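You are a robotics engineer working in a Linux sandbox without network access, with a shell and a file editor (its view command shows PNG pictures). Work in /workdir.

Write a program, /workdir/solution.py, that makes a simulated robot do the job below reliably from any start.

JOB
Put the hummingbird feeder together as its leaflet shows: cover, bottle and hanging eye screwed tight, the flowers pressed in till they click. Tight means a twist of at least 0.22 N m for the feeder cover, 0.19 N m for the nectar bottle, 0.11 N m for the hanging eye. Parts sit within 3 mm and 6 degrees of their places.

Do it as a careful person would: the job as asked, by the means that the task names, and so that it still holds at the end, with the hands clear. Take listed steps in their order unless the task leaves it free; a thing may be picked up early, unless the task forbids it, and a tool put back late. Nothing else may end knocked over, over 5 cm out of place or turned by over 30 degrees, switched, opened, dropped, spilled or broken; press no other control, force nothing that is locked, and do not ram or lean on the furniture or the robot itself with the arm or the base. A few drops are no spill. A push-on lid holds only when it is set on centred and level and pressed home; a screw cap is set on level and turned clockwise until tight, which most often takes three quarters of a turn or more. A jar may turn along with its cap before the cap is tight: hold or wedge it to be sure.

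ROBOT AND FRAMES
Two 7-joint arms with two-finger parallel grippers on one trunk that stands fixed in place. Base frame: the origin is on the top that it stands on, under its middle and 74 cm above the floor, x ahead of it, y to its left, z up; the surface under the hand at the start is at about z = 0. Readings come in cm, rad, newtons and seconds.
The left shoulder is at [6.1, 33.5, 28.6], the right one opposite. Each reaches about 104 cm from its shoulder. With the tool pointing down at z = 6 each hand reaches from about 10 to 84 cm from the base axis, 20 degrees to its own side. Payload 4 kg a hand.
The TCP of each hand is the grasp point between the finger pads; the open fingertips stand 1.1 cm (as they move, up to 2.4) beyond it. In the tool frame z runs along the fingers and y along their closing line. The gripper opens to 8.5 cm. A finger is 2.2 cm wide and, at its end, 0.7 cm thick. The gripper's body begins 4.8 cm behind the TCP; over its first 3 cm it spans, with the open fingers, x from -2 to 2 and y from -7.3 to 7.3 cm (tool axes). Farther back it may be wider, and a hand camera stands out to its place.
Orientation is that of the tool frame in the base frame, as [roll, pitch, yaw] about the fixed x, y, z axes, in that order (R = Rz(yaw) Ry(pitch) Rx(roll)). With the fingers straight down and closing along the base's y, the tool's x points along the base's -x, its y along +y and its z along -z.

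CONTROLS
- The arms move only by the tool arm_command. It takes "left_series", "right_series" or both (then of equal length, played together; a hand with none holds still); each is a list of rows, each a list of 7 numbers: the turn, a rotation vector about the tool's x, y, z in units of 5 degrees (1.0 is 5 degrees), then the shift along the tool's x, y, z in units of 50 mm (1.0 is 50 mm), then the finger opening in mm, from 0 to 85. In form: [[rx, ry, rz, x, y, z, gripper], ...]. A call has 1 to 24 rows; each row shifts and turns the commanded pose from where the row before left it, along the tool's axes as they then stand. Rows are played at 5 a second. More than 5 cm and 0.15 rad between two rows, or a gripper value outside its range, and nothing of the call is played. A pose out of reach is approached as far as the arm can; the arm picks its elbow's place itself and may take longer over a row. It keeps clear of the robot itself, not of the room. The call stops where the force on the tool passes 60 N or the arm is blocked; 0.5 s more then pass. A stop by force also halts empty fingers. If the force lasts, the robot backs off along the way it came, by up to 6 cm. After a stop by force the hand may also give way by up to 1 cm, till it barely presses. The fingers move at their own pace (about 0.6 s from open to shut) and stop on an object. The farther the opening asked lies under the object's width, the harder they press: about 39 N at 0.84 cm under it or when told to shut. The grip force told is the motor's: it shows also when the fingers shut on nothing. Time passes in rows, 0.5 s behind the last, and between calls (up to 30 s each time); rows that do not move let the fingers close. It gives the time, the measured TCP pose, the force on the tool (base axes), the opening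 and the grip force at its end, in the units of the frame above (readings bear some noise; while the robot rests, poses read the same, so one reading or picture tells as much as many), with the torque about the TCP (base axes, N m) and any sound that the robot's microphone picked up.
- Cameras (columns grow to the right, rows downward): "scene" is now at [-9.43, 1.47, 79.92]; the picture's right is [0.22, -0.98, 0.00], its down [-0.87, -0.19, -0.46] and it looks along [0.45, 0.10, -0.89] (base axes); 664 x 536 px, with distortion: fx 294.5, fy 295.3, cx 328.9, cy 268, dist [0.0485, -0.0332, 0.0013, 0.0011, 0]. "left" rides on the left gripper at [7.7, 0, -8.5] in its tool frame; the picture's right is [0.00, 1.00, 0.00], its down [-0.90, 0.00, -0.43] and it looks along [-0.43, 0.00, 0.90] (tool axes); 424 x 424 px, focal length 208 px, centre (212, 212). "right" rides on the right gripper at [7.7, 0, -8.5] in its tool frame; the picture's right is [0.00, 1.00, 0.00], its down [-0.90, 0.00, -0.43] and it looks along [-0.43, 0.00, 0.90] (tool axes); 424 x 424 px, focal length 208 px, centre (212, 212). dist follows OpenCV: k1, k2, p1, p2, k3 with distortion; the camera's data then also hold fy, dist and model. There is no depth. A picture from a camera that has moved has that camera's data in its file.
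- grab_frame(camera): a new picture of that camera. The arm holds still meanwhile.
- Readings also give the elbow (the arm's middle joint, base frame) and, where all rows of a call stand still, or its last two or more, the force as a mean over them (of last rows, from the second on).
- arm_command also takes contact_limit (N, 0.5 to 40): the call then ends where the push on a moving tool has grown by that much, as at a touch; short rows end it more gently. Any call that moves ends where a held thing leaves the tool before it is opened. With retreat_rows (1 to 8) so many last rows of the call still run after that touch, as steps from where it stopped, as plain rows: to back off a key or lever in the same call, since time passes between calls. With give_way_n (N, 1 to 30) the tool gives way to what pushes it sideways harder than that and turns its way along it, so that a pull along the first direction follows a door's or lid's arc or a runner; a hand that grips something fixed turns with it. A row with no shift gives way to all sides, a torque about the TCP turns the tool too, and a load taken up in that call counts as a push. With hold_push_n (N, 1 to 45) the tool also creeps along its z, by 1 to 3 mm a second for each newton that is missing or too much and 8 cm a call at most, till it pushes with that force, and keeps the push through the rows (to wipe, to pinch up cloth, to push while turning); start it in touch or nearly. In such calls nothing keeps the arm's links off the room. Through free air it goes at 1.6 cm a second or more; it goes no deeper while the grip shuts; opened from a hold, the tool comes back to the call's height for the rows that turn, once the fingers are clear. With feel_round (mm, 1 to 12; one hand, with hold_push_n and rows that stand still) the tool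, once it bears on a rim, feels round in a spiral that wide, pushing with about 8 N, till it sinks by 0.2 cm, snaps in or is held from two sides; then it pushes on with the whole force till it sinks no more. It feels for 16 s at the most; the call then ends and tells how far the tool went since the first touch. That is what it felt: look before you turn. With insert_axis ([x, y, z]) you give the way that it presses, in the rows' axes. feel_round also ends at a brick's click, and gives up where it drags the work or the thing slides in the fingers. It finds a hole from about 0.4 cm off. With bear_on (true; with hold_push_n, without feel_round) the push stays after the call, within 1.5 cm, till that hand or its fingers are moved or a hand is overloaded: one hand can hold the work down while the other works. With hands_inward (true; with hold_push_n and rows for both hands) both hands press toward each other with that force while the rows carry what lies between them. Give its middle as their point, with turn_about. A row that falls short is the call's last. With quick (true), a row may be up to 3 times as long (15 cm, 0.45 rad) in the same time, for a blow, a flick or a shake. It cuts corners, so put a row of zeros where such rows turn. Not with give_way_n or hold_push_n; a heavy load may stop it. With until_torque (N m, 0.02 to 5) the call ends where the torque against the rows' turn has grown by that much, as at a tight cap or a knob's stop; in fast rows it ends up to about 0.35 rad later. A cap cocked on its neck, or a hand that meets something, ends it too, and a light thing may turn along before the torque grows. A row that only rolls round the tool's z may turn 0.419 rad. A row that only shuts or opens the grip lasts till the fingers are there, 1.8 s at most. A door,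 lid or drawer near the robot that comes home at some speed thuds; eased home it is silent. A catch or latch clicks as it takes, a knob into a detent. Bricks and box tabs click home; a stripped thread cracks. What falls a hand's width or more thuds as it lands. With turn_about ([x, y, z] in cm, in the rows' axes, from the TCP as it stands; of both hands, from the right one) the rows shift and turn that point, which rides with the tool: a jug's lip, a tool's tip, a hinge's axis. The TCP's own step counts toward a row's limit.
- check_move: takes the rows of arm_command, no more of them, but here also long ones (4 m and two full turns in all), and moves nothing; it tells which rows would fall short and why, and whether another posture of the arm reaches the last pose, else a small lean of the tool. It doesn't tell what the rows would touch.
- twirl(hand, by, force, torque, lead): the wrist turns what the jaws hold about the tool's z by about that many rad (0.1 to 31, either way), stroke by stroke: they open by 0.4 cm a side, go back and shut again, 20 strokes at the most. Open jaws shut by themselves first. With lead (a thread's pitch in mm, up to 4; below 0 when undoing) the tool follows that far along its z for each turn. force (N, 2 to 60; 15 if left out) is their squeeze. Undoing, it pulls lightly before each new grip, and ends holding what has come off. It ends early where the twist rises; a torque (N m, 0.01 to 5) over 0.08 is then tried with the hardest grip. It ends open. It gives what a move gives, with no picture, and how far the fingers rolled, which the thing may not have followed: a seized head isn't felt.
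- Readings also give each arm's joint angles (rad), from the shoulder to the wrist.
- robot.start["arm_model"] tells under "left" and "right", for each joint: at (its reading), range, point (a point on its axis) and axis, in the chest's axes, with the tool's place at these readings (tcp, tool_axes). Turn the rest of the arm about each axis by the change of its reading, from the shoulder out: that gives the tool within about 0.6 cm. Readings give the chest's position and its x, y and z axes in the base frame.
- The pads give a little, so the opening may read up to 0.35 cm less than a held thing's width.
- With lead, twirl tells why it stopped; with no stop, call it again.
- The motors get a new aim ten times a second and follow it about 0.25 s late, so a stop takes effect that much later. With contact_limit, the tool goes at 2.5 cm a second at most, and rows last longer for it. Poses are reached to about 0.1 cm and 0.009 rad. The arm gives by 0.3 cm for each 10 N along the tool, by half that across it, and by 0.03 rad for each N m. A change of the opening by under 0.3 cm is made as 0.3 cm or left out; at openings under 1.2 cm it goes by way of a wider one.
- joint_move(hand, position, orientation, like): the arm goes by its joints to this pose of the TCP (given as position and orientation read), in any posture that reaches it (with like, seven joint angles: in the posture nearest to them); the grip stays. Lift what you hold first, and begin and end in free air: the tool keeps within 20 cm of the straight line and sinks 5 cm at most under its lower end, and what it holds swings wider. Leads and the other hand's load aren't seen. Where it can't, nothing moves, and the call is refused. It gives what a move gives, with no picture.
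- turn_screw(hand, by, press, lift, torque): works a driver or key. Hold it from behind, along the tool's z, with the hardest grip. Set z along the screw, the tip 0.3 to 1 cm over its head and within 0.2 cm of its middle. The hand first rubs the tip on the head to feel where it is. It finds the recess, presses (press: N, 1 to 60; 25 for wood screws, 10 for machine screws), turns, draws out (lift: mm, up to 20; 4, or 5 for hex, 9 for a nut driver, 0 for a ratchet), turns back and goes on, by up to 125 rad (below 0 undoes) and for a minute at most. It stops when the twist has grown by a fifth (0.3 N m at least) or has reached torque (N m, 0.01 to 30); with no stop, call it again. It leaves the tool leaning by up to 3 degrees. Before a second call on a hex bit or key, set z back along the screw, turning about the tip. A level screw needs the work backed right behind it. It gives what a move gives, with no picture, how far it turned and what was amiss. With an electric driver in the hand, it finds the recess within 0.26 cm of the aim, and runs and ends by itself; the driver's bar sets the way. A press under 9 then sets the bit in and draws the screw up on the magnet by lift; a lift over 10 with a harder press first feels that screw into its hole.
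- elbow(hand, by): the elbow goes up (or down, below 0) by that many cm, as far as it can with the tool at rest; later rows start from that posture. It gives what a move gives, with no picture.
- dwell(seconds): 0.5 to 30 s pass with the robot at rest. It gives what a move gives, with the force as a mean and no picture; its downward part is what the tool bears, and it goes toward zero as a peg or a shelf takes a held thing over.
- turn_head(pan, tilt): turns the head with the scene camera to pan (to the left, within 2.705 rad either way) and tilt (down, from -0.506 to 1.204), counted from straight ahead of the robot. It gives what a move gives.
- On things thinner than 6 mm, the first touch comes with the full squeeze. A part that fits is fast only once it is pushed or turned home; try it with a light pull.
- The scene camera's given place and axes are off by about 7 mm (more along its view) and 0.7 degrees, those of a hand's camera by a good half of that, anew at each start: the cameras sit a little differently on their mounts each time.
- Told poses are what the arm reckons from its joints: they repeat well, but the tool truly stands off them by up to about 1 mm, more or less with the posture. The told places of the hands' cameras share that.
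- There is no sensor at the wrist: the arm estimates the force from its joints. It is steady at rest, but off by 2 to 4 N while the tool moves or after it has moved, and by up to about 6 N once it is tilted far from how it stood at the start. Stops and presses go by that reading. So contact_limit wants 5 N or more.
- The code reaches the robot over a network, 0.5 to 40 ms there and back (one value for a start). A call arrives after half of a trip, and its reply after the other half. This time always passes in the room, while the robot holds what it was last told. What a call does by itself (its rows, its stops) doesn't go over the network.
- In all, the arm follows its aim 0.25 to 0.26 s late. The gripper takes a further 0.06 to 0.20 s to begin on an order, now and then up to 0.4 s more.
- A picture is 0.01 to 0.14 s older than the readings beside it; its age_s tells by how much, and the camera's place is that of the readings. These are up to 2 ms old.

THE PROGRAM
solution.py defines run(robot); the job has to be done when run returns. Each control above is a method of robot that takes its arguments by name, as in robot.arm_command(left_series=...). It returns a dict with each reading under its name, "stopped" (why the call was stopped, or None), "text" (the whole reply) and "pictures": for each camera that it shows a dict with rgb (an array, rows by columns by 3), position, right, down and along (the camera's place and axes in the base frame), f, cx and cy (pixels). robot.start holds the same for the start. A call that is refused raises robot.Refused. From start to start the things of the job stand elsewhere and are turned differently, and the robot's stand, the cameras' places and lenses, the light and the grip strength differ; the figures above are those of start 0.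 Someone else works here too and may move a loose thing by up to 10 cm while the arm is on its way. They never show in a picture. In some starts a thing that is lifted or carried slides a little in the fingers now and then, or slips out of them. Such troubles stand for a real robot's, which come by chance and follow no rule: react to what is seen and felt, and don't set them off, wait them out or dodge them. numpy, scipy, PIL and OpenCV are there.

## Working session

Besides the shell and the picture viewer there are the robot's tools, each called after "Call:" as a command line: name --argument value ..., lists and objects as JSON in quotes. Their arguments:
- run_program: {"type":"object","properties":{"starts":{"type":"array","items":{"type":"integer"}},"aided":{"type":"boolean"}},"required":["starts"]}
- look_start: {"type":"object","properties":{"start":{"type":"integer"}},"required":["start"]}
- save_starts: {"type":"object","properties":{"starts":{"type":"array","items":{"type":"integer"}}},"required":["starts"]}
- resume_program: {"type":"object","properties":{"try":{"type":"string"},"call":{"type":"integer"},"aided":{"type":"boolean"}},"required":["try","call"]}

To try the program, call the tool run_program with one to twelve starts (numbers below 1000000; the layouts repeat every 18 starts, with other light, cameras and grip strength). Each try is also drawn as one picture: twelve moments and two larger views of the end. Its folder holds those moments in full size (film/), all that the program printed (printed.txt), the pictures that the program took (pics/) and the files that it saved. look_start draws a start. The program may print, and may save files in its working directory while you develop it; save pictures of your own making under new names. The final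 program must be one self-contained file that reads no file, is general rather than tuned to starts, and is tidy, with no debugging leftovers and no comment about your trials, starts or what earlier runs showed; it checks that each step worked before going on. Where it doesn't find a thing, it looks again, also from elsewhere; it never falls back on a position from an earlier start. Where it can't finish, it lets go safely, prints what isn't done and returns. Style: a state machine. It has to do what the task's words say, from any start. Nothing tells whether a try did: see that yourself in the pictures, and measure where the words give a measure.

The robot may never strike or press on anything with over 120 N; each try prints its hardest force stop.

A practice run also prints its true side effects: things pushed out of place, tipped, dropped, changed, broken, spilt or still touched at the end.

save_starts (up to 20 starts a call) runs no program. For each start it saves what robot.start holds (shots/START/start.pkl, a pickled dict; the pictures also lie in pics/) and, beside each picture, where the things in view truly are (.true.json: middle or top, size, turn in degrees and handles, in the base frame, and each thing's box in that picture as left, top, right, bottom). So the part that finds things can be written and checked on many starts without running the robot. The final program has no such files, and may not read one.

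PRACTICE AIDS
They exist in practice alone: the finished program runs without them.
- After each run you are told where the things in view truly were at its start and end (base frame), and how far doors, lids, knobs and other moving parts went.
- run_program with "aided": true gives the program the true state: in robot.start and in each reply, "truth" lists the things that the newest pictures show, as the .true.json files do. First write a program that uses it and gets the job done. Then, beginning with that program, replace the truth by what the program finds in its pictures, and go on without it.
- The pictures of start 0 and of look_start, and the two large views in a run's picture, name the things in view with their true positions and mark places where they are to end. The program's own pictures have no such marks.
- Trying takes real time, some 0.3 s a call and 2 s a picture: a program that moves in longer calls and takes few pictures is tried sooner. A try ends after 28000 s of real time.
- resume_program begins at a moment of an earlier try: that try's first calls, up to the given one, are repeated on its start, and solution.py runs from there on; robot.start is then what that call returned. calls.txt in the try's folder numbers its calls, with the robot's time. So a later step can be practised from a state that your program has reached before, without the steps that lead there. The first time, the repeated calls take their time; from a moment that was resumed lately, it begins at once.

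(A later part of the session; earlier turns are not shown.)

```bash
cd /workdir && wc -l src/*.py && cat src/f_hands.py
```

```text
   112 src/a_head.py
   387 src/b_motion.py
   276 src/c_vision.py
   289 src/d_finding.py
   244 src/e_scene.py
   453 src/f_hands.py
   251 src/g_job.py
  2012 total
# ---------------------------------------------------------------- taking, putting, pressing and screwing

CARRY_HEIGHT = 5.0
LOOK_OFFSETS = vec(-3.5, 0, -7), vec(0, 0, -7), vec(2, 0, -5.5), vec(0, 0, -4.5)
CLOSE_LOOK = vec(0, 0, -2.8)
TIGHT_TORQUE = 0.45


@dataclass
class Plan:
    cost: float
    arm: Arm
    part: Part
    grasp: Grasp
    roll: float
    seats: list = ()

    @property
    def tool(self):
        return self.part.pose @ self.grasp.tool(self.roll)


@dataclass
class Hold:
    """A part in a hand, with its pose in the tool's frame."""
    arm: Arm
    part: Part
    grasp: Grasp
    pose: Pose
    view: View = None

    @property
    def thing(self):
        return self.part.kind.shape, self.arm.pose @ self.pose


def load_of(kind, held):
    return np.c_[held.place(kind.rims), np.zeros(len(kind.rims))]


def backed(pose, offset):
    return pose @ Pose(offset, np.eye(3))


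def search_pattern(step, toward, count=30):
    """Offsets round a guess, nearest first, reaching farther along the line of sight than across it."""
    grid = np.array([(i + j % 2 / 2, j * 0.87) for i in range(-6, 7) for j in range(-3, 4)]) * step
    grid = grid[np.argsort(np.hypot(grid[:, 0], 1.7 * grid[:, 1]))][:count]
    return np.outer(grid[:, 0], heading(toward)) + np.outer(grid[:, 1], heading(toward + np.pi / 2))


class Hands:
    """The two arms. One works at a time while the other is parked."""

    def __init__(self, robot, scene):
        self.link, self.scene = Link(robot), scene
        self.arms = [Arm(self.link, side, scene.blocks) for side in ('left', 'right')]
        self.arms[0].other, self.arms[1].other = self.arms[::-1]
        self.hold = None
        self.failures = []

    # ---- looking

    def view_from(self, arm, poses, costs=0):
        """A picture from the cheapest of the poses that the arm gets to."""
        arm.other.park()
        arm.opening = 8.5
        costs = costs + arm.rate(poses, self.scene.blocks(), 8.5)
        for k in [k for k in np.argsort(costs)[:4] if np.isfinite(costs[k])]:
            try:
                arm.travel(poses[k])
                return [arm.look()]
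            except NoWay:
                continue
        return []

    def view_of(self, arm, point, distance, azimuth, tilts=(0, 0.3)):
        """A picture of the point from about this side, with the tool at the first of the two tilts if it can be."""
        turned = np.abs(wrap(ALL_ROUND - azimuth))
        poses = [backed(Pose(point, tool_axes(side, tilt)), vec(-1, 0, -distance)) for tilt in tilts for side in ALL_ROUND]
        return self.view_from(arm, poses, 2 * np.r_[turned, turned + 1])

    def views_round(self, point, tilts=(0, 0.3)):
        """Pictures of the point from two sides, by the working hand as far as it gets there."""
        views = []
        for arm in sorted(self.arms, key=lambda arm: arm.is_parked):
            first = bearing(arm.pose.R[:, 0])
            for turn in (0, 2.2)[len(views):]:
                views += self.view_of(arm, point, 11, first + turn, tilts)
        return views

    def views_of_feeder(self, kind=None):
        """Pictures of the feeder, or of one of the parts on it."""
        scene = self.scene
        top = scene.on_feeder(kind).middle if kind else scene.feeder.pose.place(UP * max(scene.feeder.kind.length, 9))
        return self.views_round(top, (-0.45, -0.3) if BOTTLE in scene.mounted else (0, 0.3))

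    # ---- planning

    @contextmanager
    def trying(self, arm, tool):
        """Notes the tool's pose if what is done there fails, so that other poses are preferred from then on."""
        try:
            yield
        except Setback:
            self.failures.append((arm, tool))
            raise

    def distrust(self, arm, tools):
        return np.array([sum(other is arm and np.linalg.norm(tool.p - failed.p) < 2.5
                             and np.trace(tool.R @ failed.R.T) > 2.9 for other, failed in self.failures)
                         for tool in tools])

    def ways_down(self, arm, kind, grasp, held, seats, blocks, margin=0.1):
        """Costs, seats and azimuths at which the arm can put a part down and leave it, the cheapest first."""
        ways = [(seat, azimuth) for seat in seats for azimuth in seat.azimuths]
        if not ways:
            return []
        tools = [seat.tool(held, azimuth) for seat, azimuth in ways]
        costs = arm.rate(tools, blocks, grasp.release, margin=margin) + self.distrust(arm, tools)
        costs += [seat.toll(tool @ held) for (seat, _), tool in zip(ways, tools)]
        free = np.flatnonzero(np.isfinite(costs))
        if len(free):
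            hovers = [tools[k].moved(UP * (ways[k][0].mouth.entry + 2.2)) for k in free]
            costs[free] += arm.rate(hovers, blocks, grasp.width, load_of(kind, held), margin)
            retreats = [backed(tools[k], LOOK_OFFSETS[3]) for k in free]
            costs[free] += 0.3 * arm.rate(retreats, blocks, grasp.release, margin=margin)
        return [(costs[k], *ways[k]) for k in np.argsort(costs) if np.isfinite(costs[k])]

    def ways_to_grip(self, arm, part, grasp, blocks):
        """Plans to reach the part with this grasp, the cheapest first."""
        tools = [part.pose @ grasp.tool(roll) for roll in grasp.rolls]
        costs = arm.rate(tools, blocks, grasp.opening, margin=grasp.margin) + self.distrust(arm, tools)
        if np.isfinite(costs).any():
            for poses in ([backed(tool, LOOK_OFFSETS[3]) for tool in tools], [tool.moved(4 * UP) for tool in tools]):
                costs += 0.3 * arm.rate(poses, blocks, grasp.opening, margin=grasp.margin)
        costs += [4 * abs(tool.R[2, 1]) + 0.04 * np.linalg.norm(rotvec(tool.R @ arm.pose.R.T)) for tool in tools]
        costs += grasp.cost + 0.25 * arm.is_parked
        return [Plan(costs[k], arm, part, grasp, grasp.rolls[k]) for k in np.argsort(costs)[:3] if np.isfinite(costs[k])]

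    def plans(self, part, seats, cramped=False):
        """Plans to take the part to one of the seats, the cheapest first."""
        plans, blocks = [], self.scene.blocks(part)
        for grasp in sorted(part.kind.grasps, key=lambda grasp: grasp.cost):
            if not seats or (plans and grasp.cost > plans[0].cost):
                break
            grasp = grasp.cramped if cramped else grasp
            for arm in self.arms:
                grips = self.ways_to_grip(arm, part, grasp, blocks)
                downs = grips and self.ways_down(arm, part.kind, grasp, grasp.tool(0).inverse(), seats, blocks)
                plans += [replace(plan, cost=plan.cost + downs[0][0], seats=seats) for plan in grips if downs]
            plans.sort(key=lambda plan: plan.cost)
        return plans

    def beds(self, part, seats):
        """Seats in which the part lies on its side, with what it costs to take it from there to one of `seats`."""
        kind, beds, blocks = part.kind, self.scene.beds(part), self.scene.blocks(part)
        poses = [bed.pose(angle) for bed in beds for angle in ALL_ROUND]
        tolls = np.full(len(poses), 9.0)
        for arm, grasp in product(self.arms, kind.grasps) if beds else ():
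            for cost, _, _ in self.ways_down(arm, kind, grasp, grasp.tool(0).inverse(), seats, blocks)[:1]:
                for roll in [roll for roll in grasp.rolls if abs(np.cos(roll)) < 0.01]:
                    tools = [pose @ grasp.tool(roll) for pose in poses]
                    tolls = np.minimum(tolls, cost + grasp.cost + arm.rate(tools, blocks, grasp.opening))
        tolls = tolls.reshape(len(beds), len(ALL_ROUND))
        tolls = np.mean([np.roll(tolls, k, 1) for k in range(-2, 3)], 0)
        return [replace(bed, tolls=row - tolls.min()) for bed, row in zip(beds, tolls)]

    # ---- taking

    def approach(self, plans, then=()):
        """Brings a hand over the part by the first plan that has a free way; gives that plan and a picture."""
        for plan in plans[:6]:
            arm, tool = plan.arm, plan.tool
            arm.other.park()
            arm.opening = plan.grasp.opening
            lookouts = [backed(tool, offset) for offset in LOOK_OFFSETS]
            costs = arm.rate(lookouts, self.scene.blocks(), arm.opening, margin=plan.grasp.margin)
            costs += 0.4 * np.arange(len(lookouts))
            try:
                if np.isfinite(costs).any():
                    arm.travel(lookouts[costs.argmin()], [backed(tool, CLOSE_LOOK), tool, *map(tool.moved, then)])
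                    if arm.can_play([tool, *map(tool.moved, then)]):
                        return plan, arm.look()
            except NoWay:
                pass
            self.failures.append((arm, tool))
        raise Setback('no arm gets to the part')

    def close_on(self, plan, tool):
        """Lowers the open fingers round the part and shuts them."""
        arm = plan.arm
        arm.settle(backed(tool, CLOSE_LOOK), 0.08)
        if arm.touch(tool, 8, 0.4) and np.linalg.norm(arm.pose.p - tool.p) > 0.35:
            raise Setback(f'the fingers met something at the {plan.part.kind.name}')
        arm.settle(tool)
        arm.set_opening(0)
        if abs(arm.gap - plan.grasp.width + 0.05) > 0.4:
            missed = f'the fingers shut to {arm.gap} cm at the {plan.part.kind.name}'
            arm.set_opening(plan.grasp.opening)
            raise Setback(missed)

    def take(self, plans):
        """Picks the part up. Gives the plan that was used, or None if the part turns out to lie otherwise."""
        plan, view = self.approach(plans, [4 * UP])
        arm, part, views = plan.arm, plan.part, [view]
        with self.trying(arm, plan.tool):
            for closer in (True, False):
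                tool = plan.tool
                if self.scene.relocate(part, views) > 1.0:
                    return None
                plan.roll = plan.grasp.nearest_roll(part.pose, tool)
                if closer:
                    arm.go(backed(plan.tool, CLOSE_LOOK))
                    views.append(arm.look())
            blocks, margin = self.scene.blocks(part), plan.grasp.margin - 0.2
            if np.isinf(arm.rate([plan.tool], blocks, arm.opening - 0.4, margin=margin)):
                self.failures.append((arm, plan.tool))
                return None
            self.close_on(plan, plan.tool)
            self.scene.loose.remove(part)
            self.hold = Hold(arm, part, plan.grasp, plan.grasp.tool(plan.roll).inverse())
            arm.load = load_of(part.kind, self.hold.pose)
            arm.shift(UP * max(CARRY_HEIGHT - part.pose.place(part.kind.rims)[:, 2].min(), 3), 1.5)
        self.look_at_held()
        return plan

    def look_at_held(self):
        """Finds how the part sits between the fingers, where it may have slid or tipped round their closing line;
        the more it would have moved, the more clearly that has to show. Gives the rest of the picture."""
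        hold = self.hold
        view, kind, grasp = hold.arm.look(), hold.part.kind, hold.grasp
        pinch = Pose(hold.pose.inverse().place([-grasp.aside, 0, finger_tip(grasp.width) - grasp.depth]), np.eye(3))
        shape, prior = shifted(kind.shape, -pinch.p), view.tool @ hold.pose @ pinch
        across, others = view.tool.R[:, 1], self.scene.things(prior.p)
        axes = block_diag(*(np.c_[unit(np.cross(across, along)), across, along]
                            for along in (UP, UP if grasp.spin else prior.axis)))

        hangs_straight = hold.view is not None and grasp.tilt == grasp.outward == 0
        lay_aslant = hold.view is None and prior.lean > 0.2
        tipping = 0.25 / max(kind.length, 2 * kind.radius) if lay_aslant else 0.004 if hangs_straight else 0.015

        def fitted(spread, reaches=(22, 14, 8, 5, 3, 2)):
            pose, share = fit(shape, prior, spread, [view], others, axes=axes, reaches=reaches)
            return pose, share, len(view.contour([(shape, pose), *others])[0])

        best, best_share, best_seen = fitted([0.1, 0.03, 0.04, 0.005, tipping, 0.15], (7, 4, 3, 2))
        for freedom in (tipping,) if hangs_straight or kind is FLOWER else (tipping, 0.2):
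            pose, share, seen = fitted([0.15, 0.04, 0.4, 0.005, freedom, 0.15])
            if share > 0.6 and (share - 0.4) * seen > (best_share - 0.28) * best_seen + 8:
                best, best_share, best_seen = pose, share, seen
        hold.pose = view.tool.inverse() @ best @ pinch.inverse()
        hold.view, hold.arm.load = view, load_of(kind, hold.pose)
        return view.without(hold.thing)

    # ---- putting

    def carry(self, seats):
        """Takes the held part to just above one of the seats; gives the seat and the tool's pose there."""
        hold, scene = self.hold, self.scene
        arm, facing = hold.arm, bearing(np.cross(UP, hold.arm.pose.R[:, 1]))
        for _ in range(3):
            ways = self.ways_down(arm, hold.part.kind, hold.grasp, hold.pose, seats, scene.blocks(), -0.1)
            for _, seat, azimuth in sorted(ways, key=lambda way: way[0] + 0.1 * abs(wrap(way[2] - facing)))[:6]:
                tool = seat.tool(hold.pose, azimuth)
                hover = tool.moved(UP * (seat.mouth.entry + 2.2))
                try:
                    arm.travel(self.lookout(seat, hover), [hover, tool])
                    if arm.can_play([hover, tool]):
                        break
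                except NoWay:
                    pass
                self.failures.append((arm, tool))
            else:
                raise Setback(f'no way to put the {hold.part.kind.name} down')
            if seat.carrier.kind is None:
                return seat, tool
            views = [self.look_at_held()]
            if scene.relocate(seat.carrier, views) < 1.5:
                arm.go(seat.tool(hold.pose, azimuth).moved(UP * (seat.mouth.entry + 1.6)))
                if scene.relocate(seat.carrier, views + [self.look_at_held()]) < 0.6:
                    return seat, seat.tool(hold.pose, azimuth)
        raise Setback(f'the {seat.carrier.kind.name} keeps moving')

    def lookout(self, seat, hover):
        """The pose near `hover` from which the held part hides least of the seat's carrier."""
        hold = self.hold
        if seat.carrier.kind is None:
            return hover
        shifts = [1.5 * UP] + [heading(angle) * way + UP * (1.5 + way / 5) for way in (4, 8, 13) for angle in ALL_ROUND[::3]]
        poses = [hover.moved(shift) for shift in shifts]
        costs = hold.arm.rate(poses, self.scene.blocks(), hold.grasp.width, hold.arm.load)
        for k in np.flatnonzero(np.isfinite(costs)):
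            things = [seat.carrier.thing, (hold.part.kind.shape, poses[k] @ hold.pose)]
            _, _, colours = hold.view.carried_to(poses[k]).contour(things)
            costs[k] += 0.06 * np.linalg.norm(shifts[k]) - np.log(3 + np.bincount(colours, minlength=HIDDEN)).sum()
        return poses[costs.argmin()] if np.isfinite(costs).any() else hover

    def lower_into(self, seat, tool):
        """Lowers the held part until it rests in the seat; where it stops on the rim, feels for the way in."""
        arm, mouth, name = self.hold.arm, seat.mouth, self.hold.part.kind.name
        for offset in search_pattern(mouth.play, bearing(self.hold.view.pose.p - self.hold.thing[1].p)):
            arm.settle(tool.moved(offset + UP * (mouth.entry + 0.45)))
            if not arm.touch(tool.moved(offset - 1.55 * UP), step=0.2):
                raise Setback(f'the {name} found no support')
            height = arm.pose.p[2] - tool.p[2]
            if height < mouth.proud:
                return
            arm.shift(UP * max(mouth.entry + 0.45 - height, 0.3), 0.8)
        raise Setback(f'the {name} does not go into its seat')

    def release(self):
        """Opens the fingers and draws the hand back; gives the part where it was left."""
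        hold, self.hold = self.hold, None
        arm, left = hold.arm, Part(hold.part.kind, hold.thing[1])
        arm.load = NO_LOAD
        arm.set_opening(hold.grasp.release)
        arm.go(backed(arm.pose, LOOK_OFFSETS[3]), 1.5)
        return left

    def put_aside(self, seats):
        """Puts the held part down on the way; if that has to be done again, it will be done otherwise."""
        seat, tool = self.carry(seats)
        self.failures.append((self.hold.arm, tool))
        self.lower_into(seat, tool)
        self.scene.loose.append(self.release())

    def let_go(self):
        """Puts the held part down on a free place or, failing that, on what is right beneath it."""
        part, arm = self.hold.part, self.hold.arm
        stands = self.scene.stands(part)
        for seats in (stands, self.scene.beds(part) or stands):
            try:
                arm.shift(3 * UP)
                return self.put_aside(seats)
            except Setback:
                if not self.hold or arm.gap < 0.2:
                    return
        arm.touch(arm.pose.moved(-arm.pose.p[2] * UP), step=0.5)
        self.release()

    def press_in(self, seat, tool):
        """Presses the held flower into its hole till it clicks."""
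        arm, mouth, clicks = self.hold.arm, seat.mouth, self.link.clicks
        for offset in search_pattern(mouth.play, bearing(self.hold.view.pose.p - tool.p), 3):
            arm.settle(tool.moved(offset + UP * (mouth.entry + 0.5)))
            if not arm.touch(tool.moved(offset - 0.5 * UP), step=0.2):
                raise Setback('the flower did not meet the cover')
            if arm.pose.p[2] - tool.p[2] > mouth.proud:
                arm.push(15, feel_round=4)
            if arm.pose.p[2] - tool.p[2] < mouth.proud and self.press_till_click(arm, clicks, (16, 24, 34)):
                return
            arm.shift(UP * (tool.p[2] + mouth.entry + 0.5 - arm.pose.p[2]))
        raise Setback('the flower does not click into its hole')

    def press_till_click(self, arm, clicks, forces):
        """Pushes ever harder until more clicks than these have been heard; tells whether they have."""
        for force in forces:
            if self.link.clicks == clicks:
                arm.push(force)
        return self.link.clicks > clicks

    def press_home(self, flower):
        """Presses a flower that stands in its hole with the shut fingertips."""
        fingertips = Grasp(FLOWER.length, 0, 0, 0, 0)
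        plans = [plan for arm in self.arms for plan in self.ways_to_grip(arm, flower, fingertips, self.blocks_but(flower))]
        plan, _ = self.approach(sorted(plans, key=lambda plan: plan.cost))
        arm, clicks = plan.arm, self.link.clicks
        arm.settle(plan.tool.moved(1.8 * UP))
        arm.touch(plan.tool.moved(-0.4 * UP))
        home = self.press_till_click(arm, clicks, (16, 26, 36, 45)) or abs(arm.pose.p[2] - plan.tool.p[2]) < 0.2
        arm.shift(5 * UP)
        if not home:
            raise Setback('the flower does not click in')

    def blocks_but(self, part):
        """The obstacles without those that stand for a part on the feeder."""
        return [b for b in self.scene.blocks()
                if b[5] < part.pose.p[2] + 1.45 or flat_distance(vec(*b[:2]), part.pose.p) > 0.5]

    # ---- screwing

    def grip_mounted(self, kind, blocks):
        """Grips a part that has been set on the feeder from above, and holds it upright; gives the arm."""
        scene, grasp = self.scene, kind.grasps[0]
        plans = [plan for arm in self.arms for plan in self.ways_to_grip(arm, scene.on_feeder(kind), grasp, blocks)]
        plan, view = self.approach(sorted(plans, key=lambda plan: plan.cost - 0.02 * min(
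            flat_distance(plan.arm.chain.points[0], scene.feeder.middle), 40)))
        arm = plan.arm
        if scene.relocate(scene.feeder, [view]) > 1:
            raise Setback('the feeder has been moved')
        arm.go(Pose(backed(plan.tool, CLOSE_LOOK).p, arm.pose.R))
        views = [view, arm.look()]
        scene.relocate(scene.feeder, views)
        part = scene.find_mounted(kind, views)
        if not part:
            raise Setback(f'the {kind.name} is not on the feeder')
        tool = part.pose @ grasp.tool(grasp.nearest_roll(part.pose, arm.pose))
        with self.trying(arm, tool):
            self.close_on(plan, tool)
        arm.settle(Pose(vec(*scene.feeder.pose.p[:2], tool.p[2]), tool_axes(bearing(tool.R[:, 0]))), 0.07)
        return arm

    def regrip(self, arm, kind, blocks):
        """Opens the fingers, rolls the hand back and grips again; where there is no room for that, it comes anew.
        Gives the arm that holds the part then."""
        grasp = kind.grasps[0]
        place = vec(*arm.pose.p[:2], max(arm.pose.p[2], (self.scene.on_feeder(kind).pose @ grasp.tool(0)).p[2]))
        arm.set_opening(grasp.opening)
        back = -arm.roll_room(-TURN - 0.3, blocks)
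        back = np.pi * (back // np.pi) if len(grasp.rolls) == 2 else back
        if back < 1:
            self.failures.append((arm, arm.pose))
            self.leave_mounted(arm, kind)
            return self.grip_mounted(kind, blocks)
        arm.run(arm.roll_path(-back))
        arm.settle(Pose(place, tool_axes(bearing(arm.pose.R[:, 0]))), 0.07)
        arm.set_opening(0)
        if abs(arm.gap - grasp.width) > 0.45:
            raise Setback(f'the fingers missed the {kind.name}')
        return arm

    def leave_mounted(self, arm, kind):
        grasp = kind.grasps[0]
        arm.set_opening(grasp.opening)
        arm.shift(UP * (kind.length - grasp.height + grasp.depth + 2))

    def screw(self, kind):
        """Turns the part clockwise, stroke by stroke, until the twist stops the hand twice running. The push holds
        the basin by friction, and limits the twist to what makes the basin slip."""
        scene, needed = self.scene, JOINTS[kind].turns
        blocks = self.blocks_but(scene.on_feeder(kind))
        arm, most, stalls = self.grip_mounted(kind, blocks), max(scene.mounted[kind], needed) + 1.5, 0
        while stalls < 2 or scene.mounted[kind] < 0.7 * needed:
            if stalls > 3 or scene.mounted[kind] > most:
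                raise Setback(f'the {kind.name} ' + ('jams' if stalls else 'does not get tight'))
            for _ in range(5):
                stroke = arm.roll_room(TURN + 0.3, blocks) - 0.3
                if stroke > 0.85:
                    break
                arm = self.regrip(arm, kind, blocks)
            else:
                raise Setback(f'no room to turn the {kind.name}')
            before = bearing(arm.pose.R[:, 0])
            push = np.interp(scene.mounted[kind] + stroke / TURN - needed, (-0.5, 0, 1), (8, 11, 17))
            reply = arm.play([arm.pose] * 2 + arm.roll_path(stroke), hold_push_n=push, until_torque=TIGHT_TORQUE)
            gained = (before - bearing(arm.pose.R[:, 0]) + 0.1) % TURN - 0.1 if reply['stopped'] else stroke
            stalls = (stalls + 1 if gained < 0.9 else 1) if reply['stopped'] else 0
            scene.mount(kind, scene.mounted[kind] + gained / TURN)
            arm.ease_off()
        self.leave_mounted(arm, kind)
```

```bash
cd /workdir && cat src/g_job.py && cat lg.sh tr.sh && ls
```

```text
# ---------------------------------------------------------------- the job

SWEEPS = (2, 0, 29), (9, 0.6, 23), (-6, -0.6, 23)


class State(Enum):
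    SURVEY = 'look the table over'
    RING = 'put the perch ring over the basin'
    COVER = 'set the cover on'
    TIGHTEN_COVER = 'screw the cover tight'
    FLOWERS = 'press the flowers in'
    BOTTLE = 'set the bottle in'
    TIGHTEN_BOTTLE = 'screw the bottle tight'
    MOAT = 'put the ant moat over the stud'
    EYE = 'set the hanging eye on'
    TIGHTEN_EYE = 'screw the hanging eye tight'
    CHECK = 'check the feeder'
    RECOVER = 'recover'
    FINISH = 'clear the hands'


class Job:
    """The state machine. Each handler does its step and gives the next state, or raises a Setback."""
    MOST_SETBACKS = 7

    def __init__(self, robot):
        self.scene = Scene()
        self.hands = Hands(robot, self.scene)
        self.setbacks = Counter()
        self.sweeps = cycle(SWEEPS)
        self.handlers = {
            State.SURVEY: self.survey,
            State.RING: self.put_ring,
            State.COVER: lambda: self.put_on(COVER),
            State.TIGHTEN_COVER: lambda: self.tighten(COVER),
            State.FLOWERS: self.put_flower,
            State.BOTTLE: lambda: self.put_on(BOTTLE),
            State.TIGHTEN_BOTTLE: lambda: self.tighten(BOTTLE),
            State.MOAT: lambda: self.put_on(MOAT),
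            State.EYE: lambda: self.put_on(EYE),
            State.TIGHTEN_EYE: lambda: self.tighten(EYE),
            State.CHECK: self.check,
            State.RECOVER: self.recover}

    def steps_left(self):
        """The leaflet's steps that are not done yet, in their order."""
        mounted, tight = self.scene.mounted, self.scene.tight
        steps = [(State.RING, RING in mounted), (State.COVER, COVER in mounted), (State.TIGHTEN_COVER, COVER in tight),
                 (State.FLOWERS, sum(self.scene.flowers.values()) == 5), (State.BOTTLE, BOTTLE in mounted),
                 (State.TIGHTEN_BOTTLE, BOTTLE in tight), (State.MOAT, MOAT in mounted), (State.EYE, EYE in mounted),
                 (State.TIGHTEN_EYE, EYE in tight)]
        return [state for state, done in steps if not done]

    def next_step(self):
        return (self.steps_left() + [State.CHECK])[0]

    def run(self):
        state = State.SURVEY
        while state is not State.FINISH:
            print(f'step: {state.value}')
            try:
                state = self.handlers[state]()
            except Setback as setback:
                print(f'setback: {setback}')
                stage = state, sum(self.scene.flowers.values())
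                self.setbacks[stage] += 1
                state = State.RECOVER if self.setbacks[stage] < self.MOST_SETBACKS else State.FINISH
        self.finish()

    # ---- looking the table over

    def survey(self):
        """Looks the table over, from more and more places while a part is missing."""
        scene, views = self.scene, self.sweep()
        if scene.feeder is None:
            self.find_basin(views)
            for arm in sorted(self.hands.arms, key=lambda arm: arm.is_parked):
                views += self.calibrate(arm, [view for view in views if view.camera is arm.camera])
            scene.table = Table(views)
        else:
            scene.find_feeder(views)
            close = self.hands.views_of_feeder()
            scene.read_feeder(close)
            views += close
        scene.loose = []
        for _ in SWEEPS[1:]:
            if scene.take_stock(views):
                return self.next_step()
            views = self.sweep()
        scene.take_stock(views)
        return self.next_step()

    def sweep(self):
        """Pictures of the whole table from both hands, each time from other places."""
        aside, swivel, height = next(self.sweeps)
        views = []
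        for arm in sorted(self.hands.arms, key=lambda arm: (arm.is_parked, arm.side == 'left')):
            first, second = (42, 16) if arm.side == 'left' else (-2, -26)
            for x, y, tilt in ((39, first, 0), (31, first, 0.4), (31, second, 0.4), (39, second, 0)):
                poses = [Pose(vec(x, y + aside, height + 4 * k), tool_axes(np.pi + swivel, tilt)) for k in range(4)]
                views += self.hands.view_from(arm, poses, np.arange(4))
        return views

    def find_basin(self, views):
        """Of the two wide red discs, the basin is the one that shows no holes."""
        table, discs = Table(views), []
        for found in search(replace(BASIN, least_score=0.28), views, table, [], table.area, 3):
            covers = search(COVER, clearest(views, found, 1), table, [], around(found.middle, 9), 1)
            discs.append((found.score - max([cover.score for cover in covers], default=0), found))
        if not discs:
            raise Setback('the basin is not in sight')
        self.scene.table, self.scene.feeder = table, max(discs, key=lambda disc: disc[0])[1]
        self.scene.feeder.kind, self.scene.feeder.score = self.scene.feeder_kind(), 0
        self.scene.loose = [Part(Kind('unknown', BASIN_SHAPE, RED, [(17, 3)], []), self.scene.table.holder.pose)]

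    def calibrate(self, arm, views):
        """Finds how the hand's camera sits on its mount, from pictures of the basin taken from three sides."""
        basin, close = self.scene.feeder, []
        for azimuth, distance in ((np.pi + 1.5, 11), (np.pi, 15), (np.pi - 1.5, 11)):
            close += self.hands.view_of(arm, basin.middle, distance, azimuth)
        flat = Pose(vec(*basin.pose.p[:2], BOARD_TOP), np.eye(3))
        pose, share = fit(BASIN_SHAPE, flat, [3, 3, 0.01, 0.002, 0.002, 0.002], views + close,
                          reaches=(20, 14, 8, 5, 3, 2, 2), mount_spread=[0.5] * 3 + [0.01] * 3)
        if len(close) < 2 or share < 0.6:
            self.scene.feeder, arm.camera.mount = None, Camera().mount
            raise Setback(f'the pictures of the {arm.side} camera do not agree')
        basin.pose, arm.camera.calibrated = pose, True
        return close

    # ---- the leaflet's steps

    def pick_up(self, parts, seats=()):
        """Takes one of the parts, in a grip that suits one of the seats or else a place where it can stand or lie.
        Gives the plan, or None if it has only been found that the part lies otherwise than was thought."""
        scene, hands = self.scene, self.hands

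        def beds(part):
            return hands.beds(part, [*seats, *scene.stands(part)])

        for cramped in (False, True):
            if cramped:
                scene.relocate(parts[0], hands.views_round(parts[0].middle))
            for places, part in product((lambda _: seats, scene.stands, beds), parts):
                plans = hands.plans(part, places(part), cramped)
                if plans:
                    return hands.take(plans)
        raise Setback(f'no arm gets to the {parts[0].kind.name}')

    def fetch(self, kind, seats):
        """Takes a part of this kind in a grip that suits one of the seats; where it lies so that no grip does,
        it is first stood up or laid down elsewhere."""
        for _ in range(7):
            parts = sorted((part for part in self.scene.loose if part.kind is kind), key=lambda part: part.middle[0])
            if not parts:
                raise Setback(f'no {kind.name} is in sight')
            plan = self.pick_up(parts, seats)
            if plan and plan.seats is seats:
                return
            if plan:
                self.hands.put_aside(plan.seats)
        raise Setback(f'the {kind.name} does not come into a useful grip')

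    def put_ring(self):
        """Clears what lies where the ring is to go, then puts the ring over the basin."""
        for _ in range(7):
            parts = self.scene.in_way_of_ring()
            if not parts:
                return self.put_on(RING)
            plan = self.pick_up(parts)
            if plan:
                self.hands.put_aside(plan.seats)
        raise Setback('the place for the perch ring does not get clear')

    def put_on(self, kind):
        scene, hands = self.scene, self.hands
        seats = [scene.seat(kind)]
        self.fetch(kind, seats)
        hands.lower_into(*hands.carry(seats))
        scene.mount(kind)
        hands.release()
        if not JOINTS[kind].turns:
            self.verify(kind)
        return self.next_step()

    def verify(self, kind):
        """Makes sure that the part sits as low on the feeder as it should."""
        scene, joint, views = self.scene, JOINTS[kind], self.hands.views_of_feeder(kind)
        scene.relocate(scene.feeder, views)
        part = scene.find_mounted(kind, views)
        if not part or part.pose.p[2] - scene.feeder.pose.p[2] > joint.home + 0.3:
            raise Setback(f'the {kind.name} does not sit in its place')

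    def tighten(self, kind):
        self.hands.screw(kind)
        self.verify(kind)
        self.scene.tight.add(kind)
        return self.next_step()

    def put_flower(self):
        """Puts one more flower in, after pressing home any that has dropped into its hole."""
        scene, hands = self.scene, self.hands
        for hole, pressed in scene.flowers.items():
            if not pressed:
                hands.press_home(scene.on_feeder(FLOWER, hole))
                scene.plant(hole, True)
                return self.next_step()
        seats = [scene.seat(FLOWER, hole) for hole in range(5) if hole not in scene.flowers]
        self.fetch(FLOWER, seats)
        seat, tool = hands.carry(seats)
        hands.press_in(seat, tool)
        scene.plant(seat.hole, True)
        hands.release()
        return self.next_step()

    def check(self):
        self.scene.read_feeder(self.hands.views_of_feeder())
        if self.steps_left():
            raise Setback('the feeder is not complete')
        return State.FINISH

    # ---- when something went wrong, and at the end

    def recover(self):
        self.free_hands()
        return State.SURVEY

    def free_hands(self):
        """Puts down what is still held, opens the fingers and lifts the working hand clear."""
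        hands = self.hands
        if hands.hold and hands.hold.arm.gap > 0.2:
            hands.let_go()
        hands.hold = None
        for arm in hands.arms:
            arm.load = NO_LOAD
            if not arm.is_parked:
                arm.set_opening(min(arm.gap + 1.2, 8.5))
                arm.play(line(arm.pose, backed(arm.pose, LOOK_OFFSETS[3]), 1.5))

    def finish(self):
        try:
            self.free_hands()
            for arm in self.hands.arms:
                arm.park()
        except Setback as setback:
            print(f'setback: {setback}')
        left = ', '.join(state.value for state in self.steps_left())
        print(f'not done: {left}' if left else 'the feeder is put together')


def run(robot):
    Job(robot).run()
#!/bin/bash
# lg.sh RUN START from to [width]
awk -v a=${3:-0} -v b=${4:-99999} '{n=substr($1,2)+0; if((n>=a&&n<=b)||$1!~/^\[/)print}' runs/$1_start$2/log.txt | grep -v "every row is in reach" | tr -s ' ' | cut -c1-${5:-150}
#!/bin/bash
# tr.sh RUN START a b [width]
awk -v a=$3 -v b=$4 '$1>=a&&$1<=b' runs/$1_start$2/trace.txt | tr -s ' ' | cut -c1-${5:-200}
bf.py
bh.py
bm.py
bmf.sh
build.py
dbg.py
dev.py
e.py
ed.py
kin0.py
last.sh
lg.sh
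lib0.py
lib1.py
m2.py
mk.sh
mont.py
nw.py
pics
runs
shots
solution.py
src
start0
t1.py
t10.py
t11.py
t12.py
t13.py
t14.py
t2.py
t3.py
t4.py
t5.py
t6.py
t7.py
t8.py
t9.py
tmp
tools.py
tr.sh
u1.py
u10.py
u11.py
u12.py
u13.py
u14.py
u15.py
u16.py
u2.py
u20.py
u21.py
u22.py
u23.py
u24.py
u25.py
u26.py
u27.py
u28.py
u29.py
u3.py
u4.py
u5.py
u6.py
u7.py
u8.py
u9.py
vis0.py
vt.py
vu.py
```

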